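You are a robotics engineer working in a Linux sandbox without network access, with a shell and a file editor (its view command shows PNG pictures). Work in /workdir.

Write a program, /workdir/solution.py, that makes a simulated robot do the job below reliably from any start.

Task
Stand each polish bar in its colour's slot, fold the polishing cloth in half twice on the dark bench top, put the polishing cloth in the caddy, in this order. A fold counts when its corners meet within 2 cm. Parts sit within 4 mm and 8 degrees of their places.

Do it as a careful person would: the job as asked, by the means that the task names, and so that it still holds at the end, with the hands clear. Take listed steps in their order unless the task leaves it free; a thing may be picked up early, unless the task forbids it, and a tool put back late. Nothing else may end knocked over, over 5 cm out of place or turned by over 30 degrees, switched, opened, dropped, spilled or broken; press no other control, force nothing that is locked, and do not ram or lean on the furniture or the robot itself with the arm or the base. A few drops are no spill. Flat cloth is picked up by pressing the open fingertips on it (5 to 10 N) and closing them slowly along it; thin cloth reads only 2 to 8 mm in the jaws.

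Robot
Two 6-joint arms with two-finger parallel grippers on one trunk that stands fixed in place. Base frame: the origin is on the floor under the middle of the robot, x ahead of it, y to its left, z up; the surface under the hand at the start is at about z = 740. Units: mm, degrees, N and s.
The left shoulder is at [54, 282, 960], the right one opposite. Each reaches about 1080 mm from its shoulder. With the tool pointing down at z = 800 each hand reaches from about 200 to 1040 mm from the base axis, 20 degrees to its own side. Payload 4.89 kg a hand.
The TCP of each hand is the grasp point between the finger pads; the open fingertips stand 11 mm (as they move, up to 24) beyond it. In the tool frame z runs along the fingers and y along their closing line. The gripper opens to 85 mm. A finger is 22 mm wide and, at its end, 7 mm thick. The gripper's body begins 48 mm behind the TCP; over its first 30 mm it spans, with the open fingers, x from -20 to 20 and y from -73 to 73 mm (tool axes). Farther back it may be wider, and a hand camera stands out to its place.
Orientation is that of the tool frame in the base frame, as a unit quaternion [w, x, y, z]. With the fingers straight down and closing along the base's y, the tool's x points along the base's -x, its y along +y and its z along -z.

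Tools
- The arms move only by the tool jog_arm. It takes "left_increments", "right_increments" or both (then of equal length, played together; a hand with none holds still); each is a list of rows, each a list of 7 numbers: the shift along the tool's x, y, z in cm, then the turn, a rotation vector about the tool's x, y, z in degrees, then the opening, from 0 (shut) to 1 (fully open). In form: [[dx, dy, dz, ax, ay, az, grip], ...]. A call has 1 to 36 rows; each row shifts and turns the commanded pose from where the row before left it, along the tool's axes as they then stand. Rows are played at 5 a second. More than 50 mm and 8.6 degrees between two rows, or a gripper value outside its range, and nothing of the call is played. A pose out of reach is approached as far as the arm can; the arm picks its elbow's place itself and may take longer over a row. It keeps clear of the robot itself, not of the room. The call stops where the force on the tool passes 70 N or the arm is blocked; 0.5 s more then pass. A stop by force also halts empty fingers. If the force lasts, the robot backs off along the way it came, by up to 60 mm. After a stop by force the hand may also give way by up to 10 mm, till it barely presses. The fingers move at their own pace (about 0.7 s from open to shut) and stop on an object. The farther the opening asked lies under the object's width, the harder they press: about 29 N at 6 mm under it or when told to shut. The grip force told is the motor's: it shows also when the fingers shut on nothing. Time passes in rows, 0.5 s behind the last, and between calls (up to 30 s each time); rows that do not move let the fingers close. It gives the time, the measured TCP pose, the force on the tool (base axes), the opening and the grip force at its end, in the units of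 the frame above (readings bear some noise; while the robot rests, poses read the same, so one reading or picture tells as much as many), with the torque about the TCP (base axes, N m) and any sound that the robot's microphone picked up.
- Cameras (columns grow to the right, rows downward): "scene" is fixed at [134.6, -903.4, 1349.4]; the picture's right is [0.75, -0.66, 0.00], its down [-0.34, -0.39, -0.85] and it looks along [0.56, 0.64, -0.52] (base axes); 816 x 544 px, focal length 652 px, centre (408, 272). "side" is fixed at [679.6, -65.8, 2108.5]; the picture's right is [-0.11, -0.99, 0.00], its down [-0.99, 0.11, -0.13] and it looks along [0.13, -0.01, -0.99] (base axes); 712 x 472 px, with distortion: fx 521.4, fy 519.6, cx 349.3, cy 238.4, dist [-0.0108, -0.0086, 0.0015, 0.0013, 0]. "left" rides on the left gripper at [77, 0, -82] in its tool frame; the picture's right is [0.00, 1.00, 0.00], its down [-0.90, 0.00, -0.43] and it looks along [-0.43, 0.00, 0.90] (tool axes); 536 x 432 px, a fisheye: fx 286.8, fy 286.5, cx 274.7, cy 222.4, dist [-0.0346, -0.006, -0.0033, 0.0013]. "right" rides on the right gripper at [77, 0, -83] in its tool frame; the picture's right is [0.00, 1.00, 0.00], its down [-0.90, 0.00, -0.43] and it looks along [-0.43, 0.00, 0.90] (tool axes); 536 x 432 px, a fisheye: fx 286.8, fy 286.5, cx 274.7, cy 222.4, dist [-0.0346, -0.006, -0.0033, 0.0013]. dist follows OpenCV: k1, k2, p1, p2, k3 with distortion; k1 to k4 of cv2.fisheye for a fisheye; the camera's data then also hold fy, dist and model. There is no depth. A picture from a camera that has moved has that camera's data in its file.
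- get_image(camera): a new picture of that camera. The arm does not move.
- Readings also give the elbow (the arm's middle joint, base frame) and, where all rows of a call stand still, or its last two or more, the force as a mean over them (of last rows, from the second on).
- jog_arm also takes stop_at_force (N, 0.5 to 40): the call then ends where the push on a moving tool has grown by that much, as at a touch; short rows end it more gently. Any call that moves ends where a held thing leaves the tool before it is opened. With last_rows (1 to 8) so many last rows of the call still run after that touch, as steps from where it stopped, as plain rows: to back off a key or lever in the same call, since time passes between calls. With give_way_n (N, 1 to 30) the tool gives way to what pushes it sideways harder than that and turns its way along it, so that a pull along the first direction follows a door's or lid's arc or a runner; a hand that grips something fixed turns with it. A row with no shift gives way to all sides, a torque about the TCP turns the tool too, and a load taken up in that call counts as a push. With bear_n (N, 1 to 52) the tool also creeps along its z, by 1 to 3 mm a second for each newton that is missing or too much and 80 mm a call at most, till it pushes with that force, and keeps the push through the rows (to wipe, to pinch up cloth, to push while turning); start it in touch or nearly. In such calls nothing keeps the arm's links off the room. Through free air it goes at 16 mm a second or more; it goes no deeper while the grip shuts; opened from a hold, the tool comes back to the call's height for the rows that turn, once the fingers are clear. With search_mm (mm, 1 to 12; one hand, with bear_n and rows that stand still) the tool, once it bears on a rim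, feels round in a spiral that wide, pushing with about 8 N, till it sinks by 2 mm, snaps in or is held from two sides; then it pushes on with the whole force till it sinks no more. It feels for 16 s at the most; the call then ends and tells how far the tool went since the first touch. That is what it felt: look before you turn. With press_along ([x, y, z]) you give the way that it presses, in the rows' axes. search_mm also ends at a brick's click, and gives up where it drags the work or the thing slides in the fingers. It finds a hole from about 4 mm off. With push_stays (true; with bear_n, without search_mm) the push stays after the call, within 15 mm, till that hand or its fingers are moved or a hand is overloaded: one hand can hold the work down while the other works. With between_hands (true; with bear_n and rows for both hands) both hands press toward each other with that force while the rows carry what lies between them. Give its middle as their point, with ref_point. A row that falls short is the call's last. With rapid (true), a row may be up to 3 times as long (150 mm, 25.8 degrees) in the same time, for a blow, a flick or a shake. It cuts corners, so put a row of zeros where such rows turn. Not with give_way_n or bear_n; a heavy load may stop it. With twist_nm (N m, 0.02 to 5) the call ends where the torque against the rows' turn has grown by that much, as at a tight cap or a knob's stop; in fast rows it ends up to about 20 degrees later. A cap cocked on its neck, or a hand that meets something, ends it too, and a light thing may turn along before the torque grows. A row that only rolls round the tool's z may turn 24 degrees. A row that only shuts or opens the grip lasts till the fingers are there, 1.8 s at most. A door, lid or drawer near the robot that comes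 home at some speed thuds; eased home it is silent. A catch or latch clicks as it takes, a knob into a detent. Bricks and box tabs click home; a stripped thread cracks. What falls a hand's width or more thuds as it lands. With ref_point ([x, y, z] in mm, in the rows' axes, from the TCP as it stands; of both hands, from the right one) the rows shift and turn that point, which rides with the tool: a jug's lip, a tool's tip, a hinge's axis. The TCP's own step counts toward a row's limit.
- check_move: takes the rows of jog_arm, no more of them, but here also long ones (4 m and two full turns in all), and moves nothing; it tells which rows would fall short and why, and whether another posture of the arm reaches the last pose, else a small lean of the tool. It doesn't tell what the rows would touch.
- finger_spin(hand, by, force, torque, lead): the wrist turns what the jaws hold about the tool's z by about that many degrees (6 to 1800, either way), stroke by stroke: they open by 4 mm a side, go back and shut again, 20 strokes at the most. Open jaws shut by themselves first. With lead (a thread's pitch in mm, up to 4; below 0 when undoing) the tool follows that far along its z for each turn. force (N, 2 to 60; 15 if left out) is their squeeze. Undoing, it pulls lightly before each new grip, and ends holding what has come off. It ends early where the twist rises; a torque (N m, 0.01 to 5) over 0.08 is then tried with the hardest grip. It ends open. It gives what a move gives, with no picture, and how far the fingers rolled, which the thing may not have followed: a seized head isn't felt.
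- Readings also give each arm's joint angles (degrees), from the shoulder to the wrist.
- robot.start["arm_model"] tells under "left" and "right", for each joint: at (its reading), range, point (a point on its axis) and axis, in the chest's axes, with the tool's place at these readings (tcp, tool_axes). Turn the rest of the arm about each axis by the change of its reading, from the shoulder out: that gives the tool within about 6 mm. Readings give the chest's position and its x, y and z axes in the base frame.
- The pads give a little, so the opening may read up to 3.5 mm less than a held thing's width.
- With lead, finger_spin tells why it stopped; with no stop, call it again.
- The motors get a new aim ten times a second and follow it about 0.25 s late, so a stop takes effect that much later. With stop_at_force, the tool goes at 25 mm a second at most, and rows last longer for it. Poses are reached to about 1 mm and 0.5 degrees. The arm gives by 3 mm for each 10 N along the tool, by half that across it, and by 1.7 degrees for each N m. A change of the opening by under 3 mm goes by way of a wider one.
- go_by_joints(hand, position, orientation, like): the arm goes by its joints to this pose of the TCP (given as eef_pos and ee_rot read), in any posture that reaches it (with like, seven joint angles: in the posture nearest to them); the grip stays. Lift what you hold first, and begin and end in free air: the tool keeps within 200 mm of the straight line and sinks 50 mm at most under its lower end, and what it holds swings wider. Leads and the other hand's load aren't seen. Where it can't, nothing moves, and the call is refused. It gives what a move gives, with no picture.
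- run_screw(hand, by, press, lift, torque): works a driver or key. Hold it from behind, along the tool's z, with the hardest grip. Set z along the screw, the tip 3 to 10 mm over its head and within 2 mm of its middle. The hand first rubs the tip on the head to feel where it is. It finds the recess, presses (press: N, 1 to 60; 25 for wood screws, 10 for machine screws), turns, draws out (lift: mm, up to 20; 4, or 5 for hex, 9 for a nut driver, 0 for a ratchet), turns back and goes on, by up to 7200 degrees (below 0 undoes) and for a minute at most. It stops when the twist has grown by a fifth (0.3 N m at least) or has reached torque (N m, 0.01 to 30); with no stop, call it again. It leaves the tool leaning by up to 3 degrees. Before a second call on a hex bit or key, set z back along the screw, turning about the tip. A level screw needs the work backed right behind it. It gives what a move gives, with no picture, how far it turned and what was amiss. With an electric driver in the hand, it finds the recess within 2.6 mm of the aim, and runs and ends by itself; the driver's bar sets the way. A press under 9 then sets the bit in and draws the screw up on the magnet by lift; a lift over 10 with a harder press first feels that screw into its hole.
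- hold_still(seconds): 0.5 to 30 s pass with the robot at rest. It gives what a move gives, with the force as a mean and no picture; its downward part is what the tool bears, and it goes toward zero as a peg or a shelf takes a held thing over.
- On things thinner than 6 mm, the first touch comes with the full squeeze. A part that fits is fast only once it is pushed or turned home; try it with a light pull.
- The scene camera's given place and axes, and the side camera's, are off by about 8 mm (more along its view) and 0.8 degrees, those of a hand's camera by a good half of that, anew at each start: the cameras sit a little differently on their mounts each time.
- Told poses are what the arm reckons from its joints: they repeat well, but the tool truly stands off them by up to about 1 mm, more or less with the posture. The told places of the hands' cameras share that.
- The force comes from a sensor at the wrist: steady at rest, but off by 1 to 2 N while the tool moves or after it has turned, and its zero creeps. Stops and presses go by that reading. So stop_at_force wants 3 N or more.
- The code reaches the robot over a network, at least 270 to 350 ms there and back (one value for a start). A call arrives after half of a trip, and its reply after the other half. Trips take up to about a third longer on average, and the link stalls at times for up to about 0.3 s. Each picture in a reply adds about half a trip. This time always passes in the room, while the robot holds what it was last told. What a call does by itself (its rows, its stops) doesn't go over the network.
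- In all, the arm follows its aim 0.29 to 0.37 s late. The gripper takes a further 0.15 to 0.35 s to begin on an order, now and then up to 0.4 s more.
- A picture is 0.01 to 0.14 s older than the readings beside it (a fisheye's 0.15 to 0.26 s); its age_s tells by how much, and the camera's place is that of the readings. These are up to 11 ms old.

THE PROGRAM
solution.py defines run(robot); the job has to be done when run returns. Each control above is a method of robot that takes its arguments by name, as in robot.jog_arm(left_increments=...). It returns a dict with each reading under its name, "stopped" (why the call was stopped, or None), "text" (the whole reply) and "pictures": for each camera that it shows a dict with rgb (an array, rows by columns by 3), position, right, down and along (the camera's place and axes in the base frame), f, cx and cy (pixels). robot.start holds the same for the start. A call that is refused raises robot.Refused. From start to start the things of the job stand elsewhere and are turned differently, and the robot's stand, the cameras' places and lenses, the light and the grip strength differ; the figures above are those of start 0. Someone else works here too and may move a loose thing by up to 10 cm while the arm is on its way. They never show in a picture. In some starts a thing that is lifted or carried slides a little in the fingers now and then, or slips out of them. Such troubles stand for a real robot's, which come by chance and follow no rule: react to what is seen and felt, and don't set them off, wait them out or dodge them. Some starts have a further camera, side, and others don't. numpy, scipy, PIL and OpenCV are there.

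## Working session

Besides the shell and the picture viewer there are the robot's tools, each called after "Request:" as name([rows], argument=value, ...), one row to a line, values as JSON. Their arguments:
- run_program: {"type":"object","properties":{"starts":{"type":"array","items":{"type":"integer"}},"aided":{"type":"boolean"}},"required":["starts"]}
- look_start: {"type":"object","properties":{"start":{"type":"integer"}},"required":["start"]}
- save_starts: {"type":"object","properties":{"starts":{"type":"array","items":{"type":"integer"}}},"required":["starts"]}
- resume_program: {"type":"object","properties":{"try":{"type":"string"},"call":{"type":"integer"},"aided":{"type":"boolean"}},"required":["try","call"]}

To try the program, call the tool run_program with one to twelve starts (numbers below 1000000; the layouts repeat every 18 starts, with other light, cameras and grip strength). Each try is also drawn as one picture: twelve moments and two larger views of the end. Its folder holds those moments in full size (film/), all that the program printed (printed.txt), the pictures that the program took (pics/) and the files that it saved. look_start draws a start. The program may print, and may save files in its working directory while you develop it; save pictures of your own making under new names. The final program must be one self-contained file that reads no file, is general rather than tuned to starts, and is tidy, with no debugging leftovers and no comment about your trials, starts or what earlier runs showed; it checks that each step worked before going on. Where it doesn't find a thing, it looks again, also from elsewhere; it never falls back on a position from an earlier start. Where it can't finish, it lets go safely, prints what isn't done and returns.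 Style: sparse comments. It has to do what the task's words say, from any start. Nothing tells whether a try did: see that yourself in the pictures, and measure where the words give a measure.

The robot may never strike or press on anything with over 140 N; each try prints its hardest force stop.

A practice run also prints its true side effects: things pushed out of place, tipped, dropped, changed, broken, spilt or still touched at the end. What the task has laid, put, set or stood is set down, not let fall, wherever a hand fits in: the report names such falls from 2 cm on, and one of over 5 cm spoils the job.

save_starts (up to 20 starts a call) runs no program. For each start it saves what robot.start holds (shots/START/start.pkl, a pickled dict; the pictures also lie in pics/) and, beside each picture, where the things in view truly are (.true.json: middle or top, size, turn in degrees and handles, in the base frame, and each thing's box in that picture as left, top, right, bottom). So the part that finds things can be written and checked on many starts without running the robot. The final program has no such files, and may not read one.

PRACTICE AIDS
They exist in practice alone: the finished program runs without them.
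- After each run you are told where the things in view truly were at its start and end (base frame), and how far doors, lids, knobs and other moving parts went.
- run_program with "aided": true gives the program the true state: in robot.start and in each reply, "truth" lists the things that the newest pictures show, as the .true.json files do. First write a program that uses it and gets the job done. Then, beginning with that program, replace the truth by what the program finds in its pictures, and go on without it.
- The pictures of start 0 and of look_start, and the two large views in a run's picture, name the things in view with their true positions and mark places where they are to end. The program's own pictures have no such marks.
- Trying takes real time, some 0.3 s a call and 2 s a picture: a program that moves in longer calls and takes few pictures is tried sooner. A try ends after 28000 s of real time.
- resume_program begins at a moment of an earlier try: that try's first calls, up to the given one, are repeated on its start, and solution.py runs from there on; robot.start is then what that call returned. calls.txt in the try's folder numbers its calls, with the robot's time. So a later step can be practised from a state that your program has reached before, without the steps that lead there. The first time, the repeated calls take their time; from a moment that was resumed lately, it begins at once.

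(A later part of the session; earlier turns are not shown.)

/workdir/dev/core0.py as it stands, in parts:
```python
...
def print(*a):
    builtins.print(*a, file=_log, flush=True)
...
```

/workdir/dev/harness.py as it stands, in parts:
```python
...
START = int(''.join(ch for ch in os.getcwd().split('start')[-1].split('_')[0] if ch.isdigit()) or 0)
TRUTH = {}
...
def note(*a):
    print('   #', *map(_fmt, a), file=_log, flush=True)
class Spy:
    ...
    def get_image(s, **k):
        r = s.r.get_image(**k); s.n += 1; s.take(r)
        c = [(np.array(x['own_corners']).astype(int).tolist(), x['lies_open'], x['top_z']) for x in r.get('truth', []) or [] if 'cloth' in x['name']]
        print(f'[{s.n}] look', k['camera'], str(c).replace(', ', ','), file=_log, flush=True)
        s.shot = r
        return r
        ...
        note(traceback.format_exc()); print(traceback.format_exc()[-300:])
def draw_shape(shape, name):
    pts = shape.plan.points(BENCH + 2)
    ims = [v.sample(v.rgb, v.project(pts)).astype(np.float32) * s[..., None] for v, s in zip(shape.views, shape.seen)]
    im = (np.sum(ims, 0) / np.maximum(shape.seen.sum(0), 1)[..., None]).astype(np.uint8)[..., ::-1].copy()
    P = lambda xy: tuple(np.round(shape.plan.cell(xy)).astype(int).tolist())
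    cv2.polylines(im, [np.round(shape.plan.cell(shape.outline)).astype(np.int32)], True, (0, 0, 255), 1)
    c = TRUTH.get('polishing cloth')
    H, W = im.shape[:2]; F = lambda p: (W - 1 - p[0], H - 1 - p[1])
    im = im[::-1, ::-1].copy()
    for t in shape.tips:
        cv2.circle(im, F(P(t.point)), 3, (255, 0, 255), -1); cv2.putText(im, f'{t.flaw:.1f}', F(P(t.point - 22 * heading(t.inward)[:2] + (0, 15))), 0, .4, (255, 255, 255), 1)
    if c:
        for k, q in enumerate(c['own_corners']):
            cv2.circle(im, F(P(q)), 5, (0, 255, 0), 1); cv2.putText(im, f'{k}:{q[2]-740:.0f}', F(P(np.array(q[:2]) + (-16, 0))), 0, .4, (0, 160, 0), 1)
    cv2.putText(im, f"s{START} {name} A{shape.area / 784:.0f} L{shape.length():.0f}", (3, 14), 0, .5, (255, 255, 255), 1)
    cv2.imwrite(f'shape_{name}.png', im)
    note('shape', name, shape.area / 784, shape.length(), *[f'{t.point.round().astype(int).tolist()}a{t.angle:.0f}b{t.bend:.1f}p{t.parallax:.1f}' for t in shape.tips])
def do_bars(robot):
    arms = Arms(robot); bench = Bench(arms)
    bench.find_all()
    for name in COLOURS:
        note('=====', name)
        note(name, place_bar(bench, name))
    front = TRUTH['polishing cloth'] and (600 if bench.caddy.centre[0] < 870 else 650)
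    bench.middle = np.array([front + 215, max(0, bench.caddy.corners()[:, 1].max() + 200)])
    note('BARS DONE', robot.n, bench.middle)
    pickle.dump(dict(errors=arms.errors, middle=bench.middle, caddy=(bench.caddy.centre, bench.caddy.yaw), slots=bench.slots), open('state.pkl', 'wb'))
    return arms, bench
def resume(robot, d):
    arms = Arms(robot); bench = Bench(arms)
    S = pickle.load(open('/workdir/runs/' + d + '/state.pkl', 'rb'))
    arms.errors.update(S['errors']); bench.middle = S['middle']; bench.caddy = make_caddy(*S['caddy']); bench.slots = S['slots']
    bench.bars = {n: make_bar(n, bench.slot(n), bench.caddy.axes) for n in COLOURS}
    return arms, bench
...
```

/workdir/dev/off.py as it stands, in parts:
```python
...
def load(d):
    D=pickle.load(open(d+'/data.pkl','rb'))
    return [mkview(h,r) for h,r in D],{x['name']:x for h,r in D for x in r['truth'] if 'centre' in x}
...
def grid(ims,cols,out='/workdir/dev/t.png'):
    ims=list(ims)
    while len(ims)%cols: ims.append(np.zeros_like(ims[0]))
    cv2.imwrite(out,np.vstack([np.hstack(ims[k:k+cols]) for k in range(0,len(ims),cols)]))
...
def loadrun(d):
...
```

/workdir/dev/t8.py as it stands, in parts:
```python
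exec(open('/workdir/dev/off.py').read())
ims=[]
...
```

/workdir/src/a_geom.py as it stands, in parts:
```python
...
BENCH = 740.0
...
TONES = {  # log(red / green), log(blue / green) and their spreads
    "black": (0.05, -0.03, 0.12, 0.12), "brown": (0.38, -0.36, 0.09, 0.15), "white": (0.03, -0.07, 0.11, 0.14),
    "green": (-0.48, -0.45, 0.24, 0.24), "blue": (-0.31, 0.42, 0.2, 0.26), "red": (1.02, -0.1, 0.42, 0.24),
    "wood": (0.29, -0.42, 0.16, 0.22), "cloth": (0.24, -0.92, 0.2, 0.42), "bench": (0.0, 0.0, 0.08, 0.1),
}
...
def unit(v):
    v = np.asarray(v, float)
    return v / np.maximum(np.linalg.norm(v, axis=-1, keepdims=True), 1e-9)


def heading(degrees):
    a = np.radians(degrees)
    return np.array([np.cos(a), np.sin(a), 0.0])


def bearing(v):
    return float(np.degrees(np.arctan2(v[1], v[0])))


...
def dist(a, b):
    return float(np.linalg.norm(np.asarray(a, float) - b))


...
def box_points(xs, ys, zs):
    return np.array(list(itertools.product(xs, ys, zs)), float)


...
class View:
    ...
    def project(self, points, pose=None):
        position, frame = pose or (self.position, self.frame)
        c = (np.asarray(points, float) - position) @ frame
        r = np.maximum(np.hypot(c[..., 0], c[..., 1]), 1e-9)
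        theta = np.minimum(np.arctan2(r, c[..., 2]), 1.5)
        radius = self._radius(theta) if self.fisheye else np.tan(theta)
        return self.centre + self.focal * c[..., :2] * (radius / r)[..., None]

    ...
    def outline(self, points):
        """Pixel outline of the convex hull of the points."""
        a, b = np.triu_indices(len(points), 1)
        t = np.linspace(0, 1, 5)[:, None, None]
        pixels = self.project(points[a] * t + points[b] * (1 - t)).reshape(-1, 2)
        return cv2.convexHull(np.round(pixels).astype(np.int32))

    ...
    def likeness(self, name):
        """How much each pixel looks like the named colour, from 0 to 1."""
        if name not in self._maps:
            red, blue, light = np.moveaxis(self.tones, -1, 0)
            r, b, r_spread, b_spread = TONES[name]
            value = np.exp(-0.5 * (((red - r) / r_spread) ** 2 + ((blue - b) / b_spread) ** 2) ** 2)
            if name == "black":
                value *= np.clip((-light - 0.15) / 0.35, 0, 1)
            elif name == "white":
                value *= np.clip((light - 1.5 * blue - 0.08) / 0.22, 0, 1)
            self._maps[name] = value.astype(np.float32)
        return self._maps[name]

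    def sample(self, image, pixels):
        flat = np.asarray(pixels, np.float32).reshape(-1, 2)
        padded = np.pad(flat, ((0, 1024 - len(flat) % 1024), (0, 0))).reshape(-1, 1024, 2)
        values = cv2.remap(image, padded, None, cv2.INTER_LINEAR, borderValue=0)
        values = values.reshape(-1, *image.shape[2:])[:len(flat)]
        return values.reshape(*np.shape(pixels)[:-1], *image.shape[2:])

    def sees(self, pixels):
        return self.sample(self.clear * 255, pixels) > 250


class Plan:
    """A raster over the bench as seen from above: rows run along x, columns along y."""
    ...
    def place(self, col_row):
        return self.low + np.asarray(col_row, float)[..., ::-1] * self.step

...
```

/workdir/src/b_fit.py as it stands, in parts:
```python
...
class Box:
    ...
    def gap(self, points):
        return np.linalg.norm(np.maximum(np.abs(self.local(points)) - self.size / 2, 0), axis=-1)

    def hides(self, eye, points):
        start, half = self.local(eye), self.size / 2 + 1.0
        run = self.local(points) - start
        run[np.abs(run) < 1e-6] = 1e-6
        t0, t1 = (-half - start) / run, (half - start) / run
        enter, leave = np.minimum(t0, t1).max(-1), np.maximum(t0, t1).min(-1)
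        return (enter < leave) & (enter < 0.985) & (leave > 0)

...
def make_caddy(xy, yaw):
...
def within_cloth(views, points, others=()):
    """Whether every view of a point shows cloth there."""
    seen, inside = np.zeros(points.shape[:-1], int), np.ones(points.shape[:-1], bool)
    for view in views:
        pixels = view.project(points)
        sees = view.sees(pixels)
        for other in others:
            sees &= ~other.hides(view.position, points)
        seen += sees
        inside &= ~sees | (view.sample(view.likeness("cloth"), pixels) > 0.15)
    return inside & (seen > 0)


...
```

View /workdir/dev/t.png

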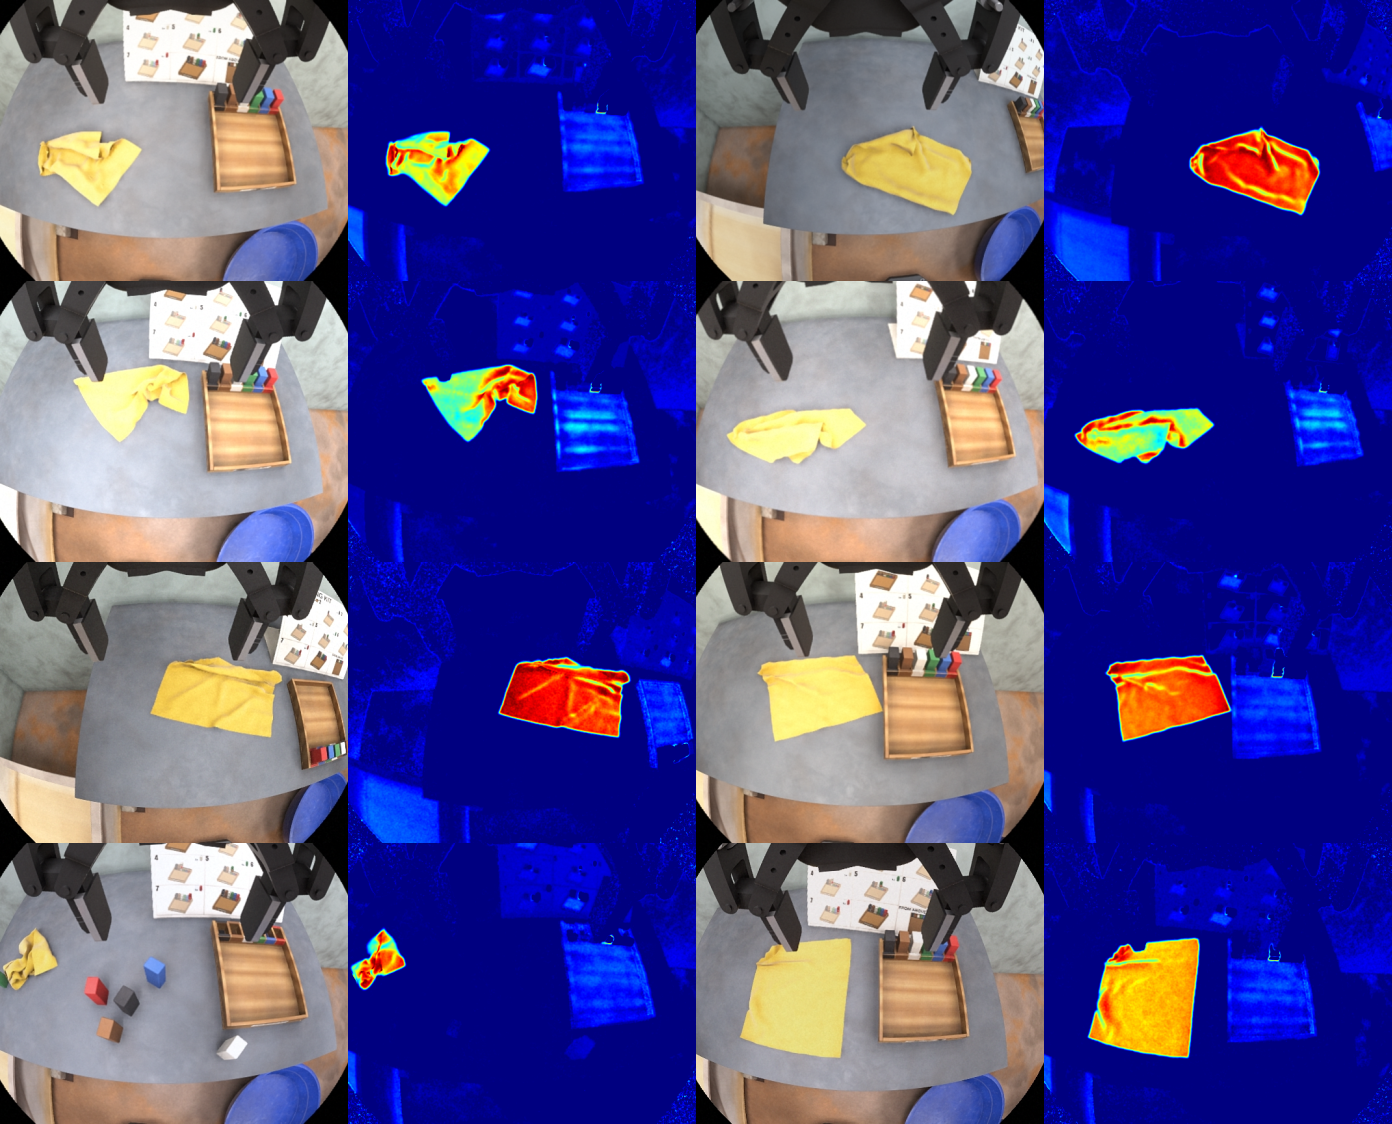

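```bash
cd /workdir && cp -r src src_v1 && python3 - <<'E'
import re
s=open('src/a_geom.py').read()
s=s.replace('''"wood": (0.29, -0.42, 0.16, 0.22), "cloth": (0.24, -0.92, 0.2, 0.42), "bench"''','''"wood": (0.29, -0.42, 0.16, 0.22), "bench"''')
old=s[s.index('        if name not in self._maps:'):s.index('    def sample(')]
new='''        if name not in self._maps:
            red, blue, light = np.moveaxis(self.tones, -1, 0)
            if name == "cloth":
                value = np.clip((-blue - np.maximum(1.5 * red, -3 * red)) / 0.36, 0, 1) * (light > -1.3)
            else:
                r, b, r_spread, b_spread = TONES[name]
                value = np.exp(-0.5 * (((red - r) / r_spread) ** 2 + ((blue - b) / b_spread) ** 2) ** 2)
            if name == "black":
                value *= np.clip((-light - 0.15) / 0.35, 0, 1)
            elif name == "white":
                value *= np.clip((light - 1.5 * blue - 0.08) / 0.22, 0, 1)
            self._maps[name] = value.astype(np.float32)
        return self._maps[name]

'''
s=s.replace(old,new); open('src/a_geom.py','w').write(s)
s=open('src/b_fit.py').read()
s=s.replace('view.likeness("cloth"), pixels) > 0.15','view.likeness("cloth"), pixels) > 0.5'); open('src/b_fit.py','w').write(s)
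E
rm src/e_cloth.py
cat > src/e_shape.py <<'E'


# ---------------------------------------------------------------- seeing the cloth

RING_STEP = 1.5


def resampled(ring):
    """The closed outline, smoothed, counter-clockwise and in even steps."""
    if cv2.contourArea(ring.astype(np.float32), oriented=True) < 0:
        ring = ring[::-1]
    ring = ndimage.gaussian_filter1d(ring, 1.0, axis=0, mode="wrap")
    ring = np.vstack([ring, ring[:1]])
    run = np.concatenate([[0], np.cumsum(np.linalg.norm(np.diff(ring, axis=0), axis=1))])
    return np.column_stack([np.interp(np.arange(0, run[-1], RING_STEP), run, column) for column in ring.T])


def largest_ring(mask, plan):
    contours = cv2.findContours(mask.astype(np.uint8), cv2.RETR_EXTERNAL, cv2.CHAIN_APPROX_NONE)[0]
    contour = max(contours, key=cv2.contourArea, default=None)
    if contour is None or cv2.contourArea(contour) * plan.step ** 2 < 600:
        return None
    return resampled(plan.place(contour[:, 0]))


def fit_line(points):
    middle = points.mean(0)
    way = np.linalg.svd(points - middle, full_matrices=False)[2][0]
    return middle, way * np.sign(way @ (points[-1] - points[0]))


def cross(a, b):
    return a[..., 0] * b[..., 1] - a[..., 1] * b[..., 0]


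class Silhouette:
    """The cloth as one view shows it, laid on the level of the bench."""

    def __init__(self, view, plan, others):
        self.view, self.plan = view, plan
        points = plan.points(BENCH + 1)
        pixels = view.project(points)
        self.seen = view.sees(pixels)
        for other in others:
            self.seen[::2, ::2] &= ~other.hides(view.position, points[::2, ::2])
        self.seen = ndimage.minimum_filter(self.seen, 3)
        self.mask = self.seen & (view.sample(view.likeness("cloth"), pixels) > 0.5)
        self.light = view.sample(view.tones[..., 2].copy(), pixels)

    def tips(self, within):
        ring = largest_ring(self.mask & within, self.plan)
        if ring is None:
            return []
        cols, rows = np.round(self.plan.cell(ring)).astype(int).T
        free = ndimage.minimum_filter1d(ndimage.minimum_filter(self.seen & within, 5)[rows, cols], 25, mode="wrap")
        before, after = (np.roll(ring, k, 0) - ring for k in (10, -10))
        angle = np.degrees(np.arctan2(cross(after, before), (after * before).sum(1))) % 360
        sharpest = (angle == ndimage.minimum_filter1d(angle, 17, mode="wrap")) & (angle < 150) & free
        return [Apex(self, np.roll(ring, -i, 0)) for i in np.flatnonzero(sharpest)]


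class Apex:
    """A convex point of a silhouette; the ring begins there."""

    def __init__(self, silhouette, ring):
        self.view, self.point = silhouette.view, ring[0]
        sides = ring[:40], np.roll(ring[::-1], 1, 0)[:40]
        (a, u), (b, v) = (fit_line(side[4:22]) for side in sides)
        self.ways = u, v
        self.angle = np.degrees(np.arctan2(cross(u, v), u @ v)) % 360
        meeting = a + u * cross(b - a, v) / max(cross(u, v), 0.05)
        self.blunt = (self.point - meeting) @ unit(u + v)
        self.bend = max(np.ptp(cross(side[4:] - side[4], unit(side[-1] - side[4]))) for side in sides)
        self.flare = abs(np.degrees(np.arccos(unit(sides[0][-1] - sides[0][20]) @ unit(sides[1][-1] - sides[1][20]) * 0.999)) - 90)
        inner = self.point + unit(u + v) * 7 + box_points(np.arange(0, 30, 3), np.arange(0, 30, 3), [0])[:, :2] @ np.array([u, v])
        self.rough = np.std(self.view.sample(silhouette.light, silhouette.plan.cell(inner)))

    def at_height(self, z):
        eye = self.view.position
        return self.point + (eye[:2] - self.point) * ((np.asarray(z, float)[..., None] - 1) / (eye[2] - BENCH - 1))


class Tip:
    """A convex point of the cloth as several views show it; flaw tells how unlike a bare corner it is."""

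    def __init__(self, apexes, height, missed):
        places = np.array([apex.at_height(height) for apex in apexes])
        self.point, self.height, self.apexes = places.mean(0), height, apexes
        self.inward = bearing(sum(unit(sum(apex.ways)) for apex in apexes))
        self.scatter = np.linalg.norm(places - self.point, axis=1).mean()
        self.missed = missed
        self.angle, self.blunt, self.bend, self.flare, self.rough = (np.median([getattr(apex, k) for apex in apexes]) for k in ("angle", "blunt", "bend", "flare", "rough"))
        self.flaw = abs(self.angle - 90) / 15 + self.bend / 3 + max(self.blunt - 1.5, 0) + self.scatter / 2 + 2 * missed


class Shape:
    """The cloth's footprint on the bench and its tips."""

    def __init__(self, views, near, others, radius=350):
        self.plan = plan = Plan(near[:2] - radius, near[:2] + radius, 1.5)
        self.silhouettes = [Silhouette(view, plan, others) for view in views]
        footprint = np.zeros(plan.shape, bool)
        for height in (1, 6, 12, 20, 30):
            seen, cloth = zip(*(self._lifted(s, height) for s in self.silhouettes))
            footprint |= (np.sum(cloth, 0) == np.sum(seen, 0)) & (np.sum(seen, 0) >= (1 if height == 1 else min(3, len(views))))
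        self.outline, self.area, self.tips = largest_ring(footprint, plan), 0.0, []
        if self.outline is not None:
            self.area = cv2.contourArea(self.outline.astype(np.float32))
            self.centre = self.outline.mean(0)
            inside = cv2.fillPoly(np.zeros(plan.shape, np.uint8), [np.round(plan.cell(self.outline)).astype(np.int32)], 1)
            self._match([s.tips(ndimage.maximum_filter(inside, 61) > 0) for s in self.silhouettes])

    def _lifted(self, silhouette, height):
        eye = silhouette.view.position
        scale = (eye[2] - BENCH - 1) / (eye[2] - BENCH - height)
        matrix = np.column_stack([scale * np.eye(2), (1 - scale) * self.plan.cell(eye)])
        flags = cv2.INTER_NEAREST | cv2.WARP_INVERSE_MAP
        return [cv2.warpAffine(m.astype(np.uint8), matrix, m.shape[::-1], flags=flags) for m in (silhouette.seen, silhouette.mask)]

    def _match(self, groups):
        heights = np.arange(1.0, 60.0)
        found = []
        for first in itertools.chain(*groups):
            rest = [group for group in groups if group and first not in group]
            gaps = [np.array([np.linalg.norm(a.at_height(heights) - first.at_height(heights), axis=1) for a in group]) for group in rest]
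            cost = sum(np.minimum(gap.min(0), 8) for gap in gaps) + heights / 25
            k = cost.argmin()
            apexes = [first] + [group[gap[:, k].argmin()] for group, gap in zip(rest, gaps) if gap[:, k].min() < 8]
            cell = tuple(np.round(self.plan.cell(first.point)).astype(int)[::-1])
            viewers = sum(ndimage.minimum_filter(s.seen[cell[0] - 12:cell[0] + 13, cell[1] - 12:cell[1] + 13], 25).any() for s in self.silhouettes)
            if len(apexes) > 1 or len(groups) == 1:
                found.append(Tip(apexes, heights[k], max(viewers - len(apexes), 0)))
        for tip in sorted(found, key=lambda tip: (-len(tip.apexes), tip.scatter)):
            if not any(dist(tip.point, other.point) < 14 or set(tip.apexes) & set(other.apexes) for other in self.tips):
                self.tips.append(tip)
        self.tips.sort(key=lambda tip: tip.flaw)

    def length(self):
        hull = cv2.convexHull(self.outline.astype(np.float32))[:, 0]
        return np.linalg.norm(hull[:, None] - hull, axis=-1).max()

    def box(self):
        """The corners of the smallest rectangle round the footprint."""
        return cv2.boxPoints(cv2.minAreaRect(self.outline.astype(np.float32))).astype(float)
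E
python3 - <<'E'
s=open('/workdir/dev/harness.py').read()
a=s.index('def draw_shape'); b=s.index('def do_bars')
s=s[:a]+'''def shape_image(shape, c, title):
    pts = shape.plan.points(BENCH + 1)
    S = shape.silhouettes
    w = [s.seen / (1 + (np.linalg.norm(shape.plan.xy - s.view.position[:2], axis=-1) / 60) ** 6) for s in S]
    best = np.argmax([x.mean() if 0 else x[tuple(np.round(shape.plan.cell(shape.centre)).astype(int)[::-1])] for x in w])
    im = np.zeros((*shape.plan.shape, 3), np.uint8)
    for k in [*range(len(S)), best]:
        x = S[k].view.sample(S[k].view.rgb, S[k].view.project(pts))[..., ::-1]; im[S[k].seen] = x[S[k].seen]
    P = lambda xy: tuple(np.round(shape.plan.cell(xy)).astype(int).tolist())
    cv2.polylines(im, [np.round(shape.plan.cell(shape.outline)).astype(np.int32)], True, (0, 0, 255), 1)
    H, W = im.shape[:2]; F = lambda p: (W - 1 - p[0], H - 1 - p[1])
    im = im[::-1, ::-1].copy()
    for t in shape.tips:
        cv2.circle(im, F(P(t.point)), 3, (255, 0, 255), -1); cv2.putText(im, f'{t.flaw:.1f}', F(P(t.point - 22 * heading(t.inward)[:2] + (0, 15))), 0, .45, (255, 255, 255), 1)
    if c:
        for k, q in enumerate(c['own_corners']):
            cv2.circle(im, F(P(q)), 5, (0, 255, 0), 1); cv2.putText(im, f'{k}:{q[2]-740:.0f}', F(P(np.array(q[:2]) + (-16, 0))), 0, .45, (0, 130, 0), 1)
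    x, y = F(P(shape.centre)); im = cv2.getRectSubPix(im, (330, 330), (float(x), float(y)))
    cv2.putText(im, f"{title} A{shape.area / 1000:.0f} L{shape.length():.0f}", (3, 14), 0, .5, (255, 255, 255), 1)
    return im
def draw_shape(shape, name):
    c = TRUTH.get('polishing cloth')
    cv2.imwrite(f'shape_{name}.png', shape_image(shape, c, f's{START} {name}'))
    note('shape', name, shape.area / 1000, shape.length(), c and c['lies_open'], *[f'{t.point.round().astype(int).tolist()}h{t.height:.0f}f{t.flaw:.1f}' for t in shape.tips[:5]])
'''+s[b:]
open('/workdir/dev/harness.py','w').write(s)
E
cat > dev/shapes.py <<'E'
import sys,glob,cv2,numpy as np
run=sys.argv[1]; s=float(sys.argv[2]); first=int(sys.argv[3]); cols=int(sys.argv[4]); rows=[]; n=int(330*s)
for st in sys.argv[5:]:
    fs=sorted(glob.glob(f'/workdir/runs/{run}_start{st}/shape_*.png'))
    fs=fs[first:first+cols] if first>=0 else fs[-cols:]
    ims=[cv2.resize(cv2.imread(f),(n,n),interpolation=cv2.INTER_AREA) for f in fs]
    while len(ims)<cols: ims.append(np.zeros((n,n,3),np.uint8))
    rows.append(np.hstack(ims))
if cols<=3 and len(rows)>3:
    if len(rows)%2: rows.append(rows[0]*0)
    rows=[np.hstack(rows[k:k+2]) for k in range(0,len(rows),2)]
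cv2.imwrite('/workdir/dev/t.png',np.vstack(rows))
E
cat > dev/t9.py <<'E'
exec(open('/workdir/dev/off.py').read())
h=open('/workdir/dev/harness.py').read(); exec(h[h.index('def shape_image'):h.index('def draw_shape')])
import re
ims=[]; rows=[]
for d in sorted(glob.glob('/workdir/runs/010_start*')):
    V=loadrun(d); S=pickle.load(open(d+'/state.pkl','rb')); caddy=make_caddy(*S['caddy'])
    L=open(d+'/log.txt').read().split('BARS DONE')[1].split('# shape')[:-1]
    for k,part in enumerate(L):
        ns=[int(x) for x in re.findall(r'\[(\d+)\] look',part)][-4:]
        vs=[V[n] for n in ns]; c=[v.truth['polishing cloth'] for v in vs if 'polishing cloth' in v.truth][-1]
        t=time.time(); sh=Shape(vs,np.array(c['centre']),[caddy]); t=time.time()-t
        ims.append(cv2.resize(shape_image(sh,c,d[-7:]+f' {k}'),(260,260),interpolation=cv2.INTER_AREA))
        C=np.array(c['own_corners'])
        for tip in sh.tips:
            e=np.linalg.norm(C[:,:2]-tip.point,axis=1); j=e.argmin()
            rows.append((tip.flaw,e[j],C[j,2]-740,tip.height,tip.angle,tip.blunt,tip.bend,tip.flare,100*tip.rough,tip.scatter,tip.missed,len(tip.apexes)))
print(t,len(ims))
rows=np.array(sorted(rows)); np.set_printoptions(suppress=True,precision=1,linewidth=150,threshold=99999)
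print('flaw err truez h angle blunt bend flare rough scatter missed n'); print(rows[rows[:,1]<9]); print(rows[rows[:,1]>=9][:25]); print(len(rows))
grid(ims[:30],6)
E
python3 dev/t9.py
```

```text
0.20150327682495117 37
flaw err truez h angle blunt bend flare rough scatter missed n
[[  0.9   2.    1.    2.   95.1   1.4   1.2   0.7   1.8   0.4   0.    4. ]
 [  1.1   2.2   1.    1.   94.8   1.2   1.2   1.    1.8   0.7   0.    4. ]
 [  1.2   1.6   9.    7.   90.    1.6   2.4   1.7   2.3   0.6   0.    3. ]
 [  1.2   1.    1.    1.   95.    1.5   1.6   5.7   1.6   0.6   0.    4. ]
 [  1.4   1.9   2.    3.   90.    1.8   2.1   2.1   1.1   0.7   0.    4. ]
 [  1.5   1.6   6.    6.   88.5   2.2   1.7   0.9   1.8   0.4   0.    4. ]
 [  1.5   3.4   5.    5.   84.5   1.9   1.7   1.    2.2   0.5   0.    3. ]
 [  1.7   1.3   1.    3.   93.2   2.1   1.9   7.5   1.8   0.6   0.    4. ]
 [  1.8   2.8   4.    4.   89.1   2.4   1.3   1.1   1.5   0.8   0.    4. ]
 [  1.8   1.7  11.    9.   94.4   2.    1.6   0.8   2.3   0.9   0.    4. ]
 [  2.    1.4   3.    2.   87.2   2.7   1.1   0.5   1.4   0.5   0.    4. ]
 [  2.    2.2   1.    2.   94.2   1.8   2.6   7.6   1.8   1.1   0.    4. ]
 [  2.2   1.7   1.    2.   87.9   2.7   1.4   0.8   4.    0.7   0.    4. ]
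 [  2.3   1.1   3.    2.   87.7   2.5   1.9   5.7   1.2   1.1   0.    4. ]
 [  2.6   0.8  12.   10.   86.8   3.    1.6   5.2   1.6   0.7   0.    4. ]
 [  2.6   3.4   1.    2.   89.    2.5   2.5   6.    2.9   1.5   0.    4. ]
 [  2.7   2.1   4.    3.   86.6   2.7   2.6   2.2   1.6   0.8   0.    4. ]
 [  2.8   2.8   4.    3.   85.5   2.9   2.2   4.6   1.7   0.7   0.    4. ]
 [  2.8   1.8   2.    3.   88.4   2.5   4.2   4.6   3.2   0.7   0.    3. ]
 [  2.9   1.4   7.    6.   86.4   3.    2.4   9.6   2.3   0.8   0.    4. ]
 [  3.1   2.9   1.    1.   95.2   1.6   6.5  19.8  15.8   0.9   0.    4. ]
 [  3.1   1.5  19.   16.   96.1   2.7   3.1  13.2   4.4   1.    0.    4. ]
 [  3.6   2.2   4.    2.   93.6   2.1   6.9   7.5   9.    0.9   0.    4. ]
 [  3.6   1.1   5.    5.   89.9   2.8   6.2  19.7   0.9   0.5   0.    4. ]
 [  4.    2.4   8.    8.   89.8   4.4   2.6   6.6   1.4   0.4   0.    4. ]
 [  4.    1.6   1.    1.   84.5   3.4   4.2  13.6   2.1   0.6   0.    4. ]
 [  4.    2.    1.    2.   94.4   4.    2.2   4.9   1.5   0.9   0.    3. ]
 [  4.3   3.    1.   16.   92.9   4.1   2.5   7.3   5.9   1.4   0.    4. ]
 [  4.3   2.3   1.    2.   82.8   3.3   5.   17.    1.3   0.7   0.    4. ]
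 [  4.3   3.6   1.    1.  106.5   1.2   7.3  20.9  25.    1.5   0.    4. ]
 [  4.3   2.3  34.   31.  100.4   2.8   3.7  14.8   4.8   2.2   0.    4. ]
 [  4.3   1.6   1.    1.   86.8   4.2   2.4   7.2   1.1   1.2   0.    4. ]
 [  4.5   1.6   4.    3.   85.2   2.6   8.5  39.    2.5   0.5   0.    4. ]
 [  5.    1.6   1.    1.   76.4   4.6   2.4  11.3   3.2   0.3   0.    4. ]
 [  5.1   2.    1.    1.   86.7   2.9   2.8   3.3   0.9   1.1   1.    3. ]
 [  5.2   0.7   1.    3.   77.6   4.4   3.8  29.5   2.8   0.5   0.    4. ]
 [  5.4   2.4  23.   21.  124.3  -0.8   8.3  33.2   4.9   0.7   0.    4. ]
 [  5.5   6.    6.    8.  102.6  -0.1  10.4  19.5   7.5   2.4   0.    4. ]
 [  5.7   1.9   1.    1.   86.9   0.7   9.9  56.7  16.2   0.5   1.    2. ]
 [  5.8   3.2   1.    1.  112.3   2.4   8.8  47.6  17.5   1.    0.    4. ]
 [  5.8   5.8   4.    9.   91.9   2.1  12.5  11.    6.    1.9   0.    3. ]
 [  6.    2.1   1.    1.   98.8  -0.6  14.8  65.3  17.6   0.9   0.    3. ]
 [  6.2   4.1   5.    9.  101.7   1.1  14.1  54.4   6.9   1.4   0.    3. ]
 [  6.4   2.   19.   19.   67.5   4.2   5.2  13.    3.7   0.8   0.    4. ]
 [  6.4   2.7  22.   20.   70.9   4.4   5.   29.4   4.5   1.1   0.    4. ]
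 [  6.4   7.1  11.    6.  130.2   1.3   7.3   9.2   5.5   2.6   0.    4. ]
 [  6.5   1.5  11.    5.  127.6   0.6  10.4  29.    6.5   1.    0.    4. ]
 [  6.5   2.4   1.    1.   86.9   3.5  12.1  22.7   5.8   0.4   0.    4. ]
 [  6.5   6.9   1.    8.  101.9  -1.1  12.7  28.3  17.    3.    0.    3. ]
 [  6.6   2.8   2.    1.   93.2   2.8  14.4  52.8   7.6   0.6   0.    4. ]
 [  6.6   3.8   1.    1.  102.1   0.5  16.7  61.8   3.    0.5   0.    4. ]
 [  6.6   3.9   2.    3.  140.7  -2.1   8.9  25.2   4.5   0.6   0.    4. ]
 [  6.7   2.2  27.   22.   68.2   4.3   5.3  39.6   7.2   1.3   0.    4. ]
 [  6.8   8.4   1.   30.  151.   -2.2   6.5  52.    3.9   1.1   0.    3. ]
 [  6.8   7.4   1.   11.  110.6   3.    7.4  24.4   4.6   2.9   0.    3. ]
 [  7.    1.4   1.    1.   90.2   1.7  19.8  55.8   5.6   0.4   0.    4. ]
 [  7.1   5.2   1.   10.  104.9   3.6   9.   54.3   8.4   2.    0.    3. ]
 [  7.3   3.8   1.    1.   94.1   1.6  18.9  65.2   7.    1.2   0.    4. ]
 [  7.3   7.8   2.    5.  118.4   0.6  12.9   4.5  14.4   2.2   0.    4. ]
 [  7.3   4.1   1.    2.   81.4   4.1  10.1   9.8  13.2   1.6   0.    4. ]
 [  7.8   4.4   1.    1.   73.1   6.4   2.5  17.4   4.8   1.9   0.    3. ]
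 [  7.9   5.6   1.    3.  102.5   2.4  12.4  53.3   6.7   0.1   1.    2. ]
 [  8.1   6.4   8.    1.   87.1   2.   14.7  27.1   6.9   1.    1.    3. ]
 [  8.2   7.3   2.    9.  123.8   0.1  12.7  15.6  14.    3.5   0.    4. ]
 [  8.3   6.6  10.    9.  152.3  -0.7  10.5  85.8  18.2   1.3   0.    3. ]
 [  8.5   4.9   4.    7.   89.9   2.9  13.6  17.2  16.8   1.1   1.    3. ]
 [  8.8   3.1   1.    1.   79.4   3.1  18.   43.1   5.3   0.9   0.    4. ]
 [  9.2   2.2   1.    1.  125.2  -0.7   7.6  58.1  12.3   0.6   2.    2. ]
 [  9.5   6.7   1.    6.  144.2  -1.8  13.8  10.8   6.2   2.6   0.    4. ]
 [  9.5   5.1  24.    8.  128.4  -2.8  11.7  51.4  11.2   2.2   1.    3. ]
 [  9.8   2.9  11.   12.   81.4   6.7  10.   11.6   5.4   1.6   0.    4. ]
 [ 10.5   5.2   1.    1.  146.6  -2.1   7.3  31.6  28.8   0.5   2.    2. ]
 [ 10.9   4.6   4.   12.   60.1   8.2   3.4  29.7   5.2   2.    0.    3. ]
 [ 11.1   5.9  17.   13.   65.7   4.4  17.   57.4  14.    1.8   0.    4. ]
 [ 11.4   2.6   8.    6.  156.4  -2.4   8.3   7.9   5.6   0.3   2.    2. ]
 [ 11.4   5.   22.   17.   81.8   6.9   6.2  46.2   7.6   2.7   1.    3. ]
 [ 11.9   7.6  15.   12.  168.   -1.9  13.   42.8  23.9   0.6   1.    3. ]
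 [ 22.1   4.4  28.   26.   45.6  15.4  14.5  21.8   5.5   0.9   0.    4. ]]
[[  2.4 104.4   1.    9.   98.1   1.3   4.6  27.    4.6   0.7   0.    3. ]
 [  2.7  87.    1.   13.   96.5   2.    2.8   8.9   1.8   1.6   0.    4. ]
 [  2.8  47.9   7.    4.   90.4   3.    2.4   3.8   1.9   1.    0.    4. ]
 [  2.8  77.8   1.   16.  107.6   1.9   2.4  11.2   1.8   1.    0.    4. ]
 [  3.  122.6   1.   17.  111.5   0.5   2.8  20.9   4.7   1.2   0.    3. ]
 [  3.3  72.4  19.    8.  108.8   1.4   5.3  12.3  17.7   0.5   0.    4. ]
 [  3.4  96.    1.   17.   95.9   2.6   4.6   9.7   4.1   0.7   0.    4. ]
 [  3.6  62.4  19.    5.   91.9   3.1   4.2   8.3   3.1   0.8   0.    4. ]
 [  3.8  57.5   2.   12.  123.9   1.    4.1  36.1   1.7   0.4   0.    4. ]
 [  3.8  59.    4.   12.  125.6   1.3   2.7  35.4   1.4   1.1   0.    4. ]
 [  3.8  57.4   4.   12.  128.    0.8   3.5  32.9   1.6   0.3   0.    4. ]
 [  3.9  26.5  17.   16.  105.8   2.3   2.7  18.1  14.1   2.4   0.    4. ]
 [  4.  110.8   1.   14.   86.1   4.    2.9  14.2   3.5   0.6   0.    3. ]
 [  4.1 120.3   1.   15.  113.7   1.4   4.4  30.3   7.9   2.1   0.    4. ]
 [  4.2 121.6   3.   13.  101.4   2.8   2.8  28.2   2.5   2.3   0.    3. ]
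 [  4.2  87.2   3.   21.  112.4  -0.1   1.8  27.4   7.6   0.3   1.    3. ]
 [  4.2  42.   17.    8.  128.9   1.6   2.7  39.3   4.    1.4   0.    4. ]
 [  4.3  11.5   1.   24.  127.1   0.9   4.3  19.5   5.4   0.7   0.    4. ]
 [  4.4  31.5   1.   16.   96.8   3.2   5.7   7.7   8.7   0.6   0.    4. ]
 [  4.5 101.5   5.   23.  125.    2.3   2.3  45.7   9.7   1.2   0.    3. ]
 [  4.5  70.4  35.   16.  101.    0.6  10.   48.7   9.5   0.8   0.    4. ]
 [  4.5  81.3  10.    6.  121.9   0.5   5.6  25.   13.6   1.    0.    4. ]
 [  4.5  45.8  19.   20.   95.1   2.7   6.4   8.3  11.1   1.6   0.    4. ]
 [  4.5  39.1   1.    9.  130.2   0.7   4.2  23.    4.    0.9   0.    4. ]
 [  4.6  95.6   1.    6.  139.2   1.3   2.5  43.6   3.6   1.    0.    3. ]]
277
```

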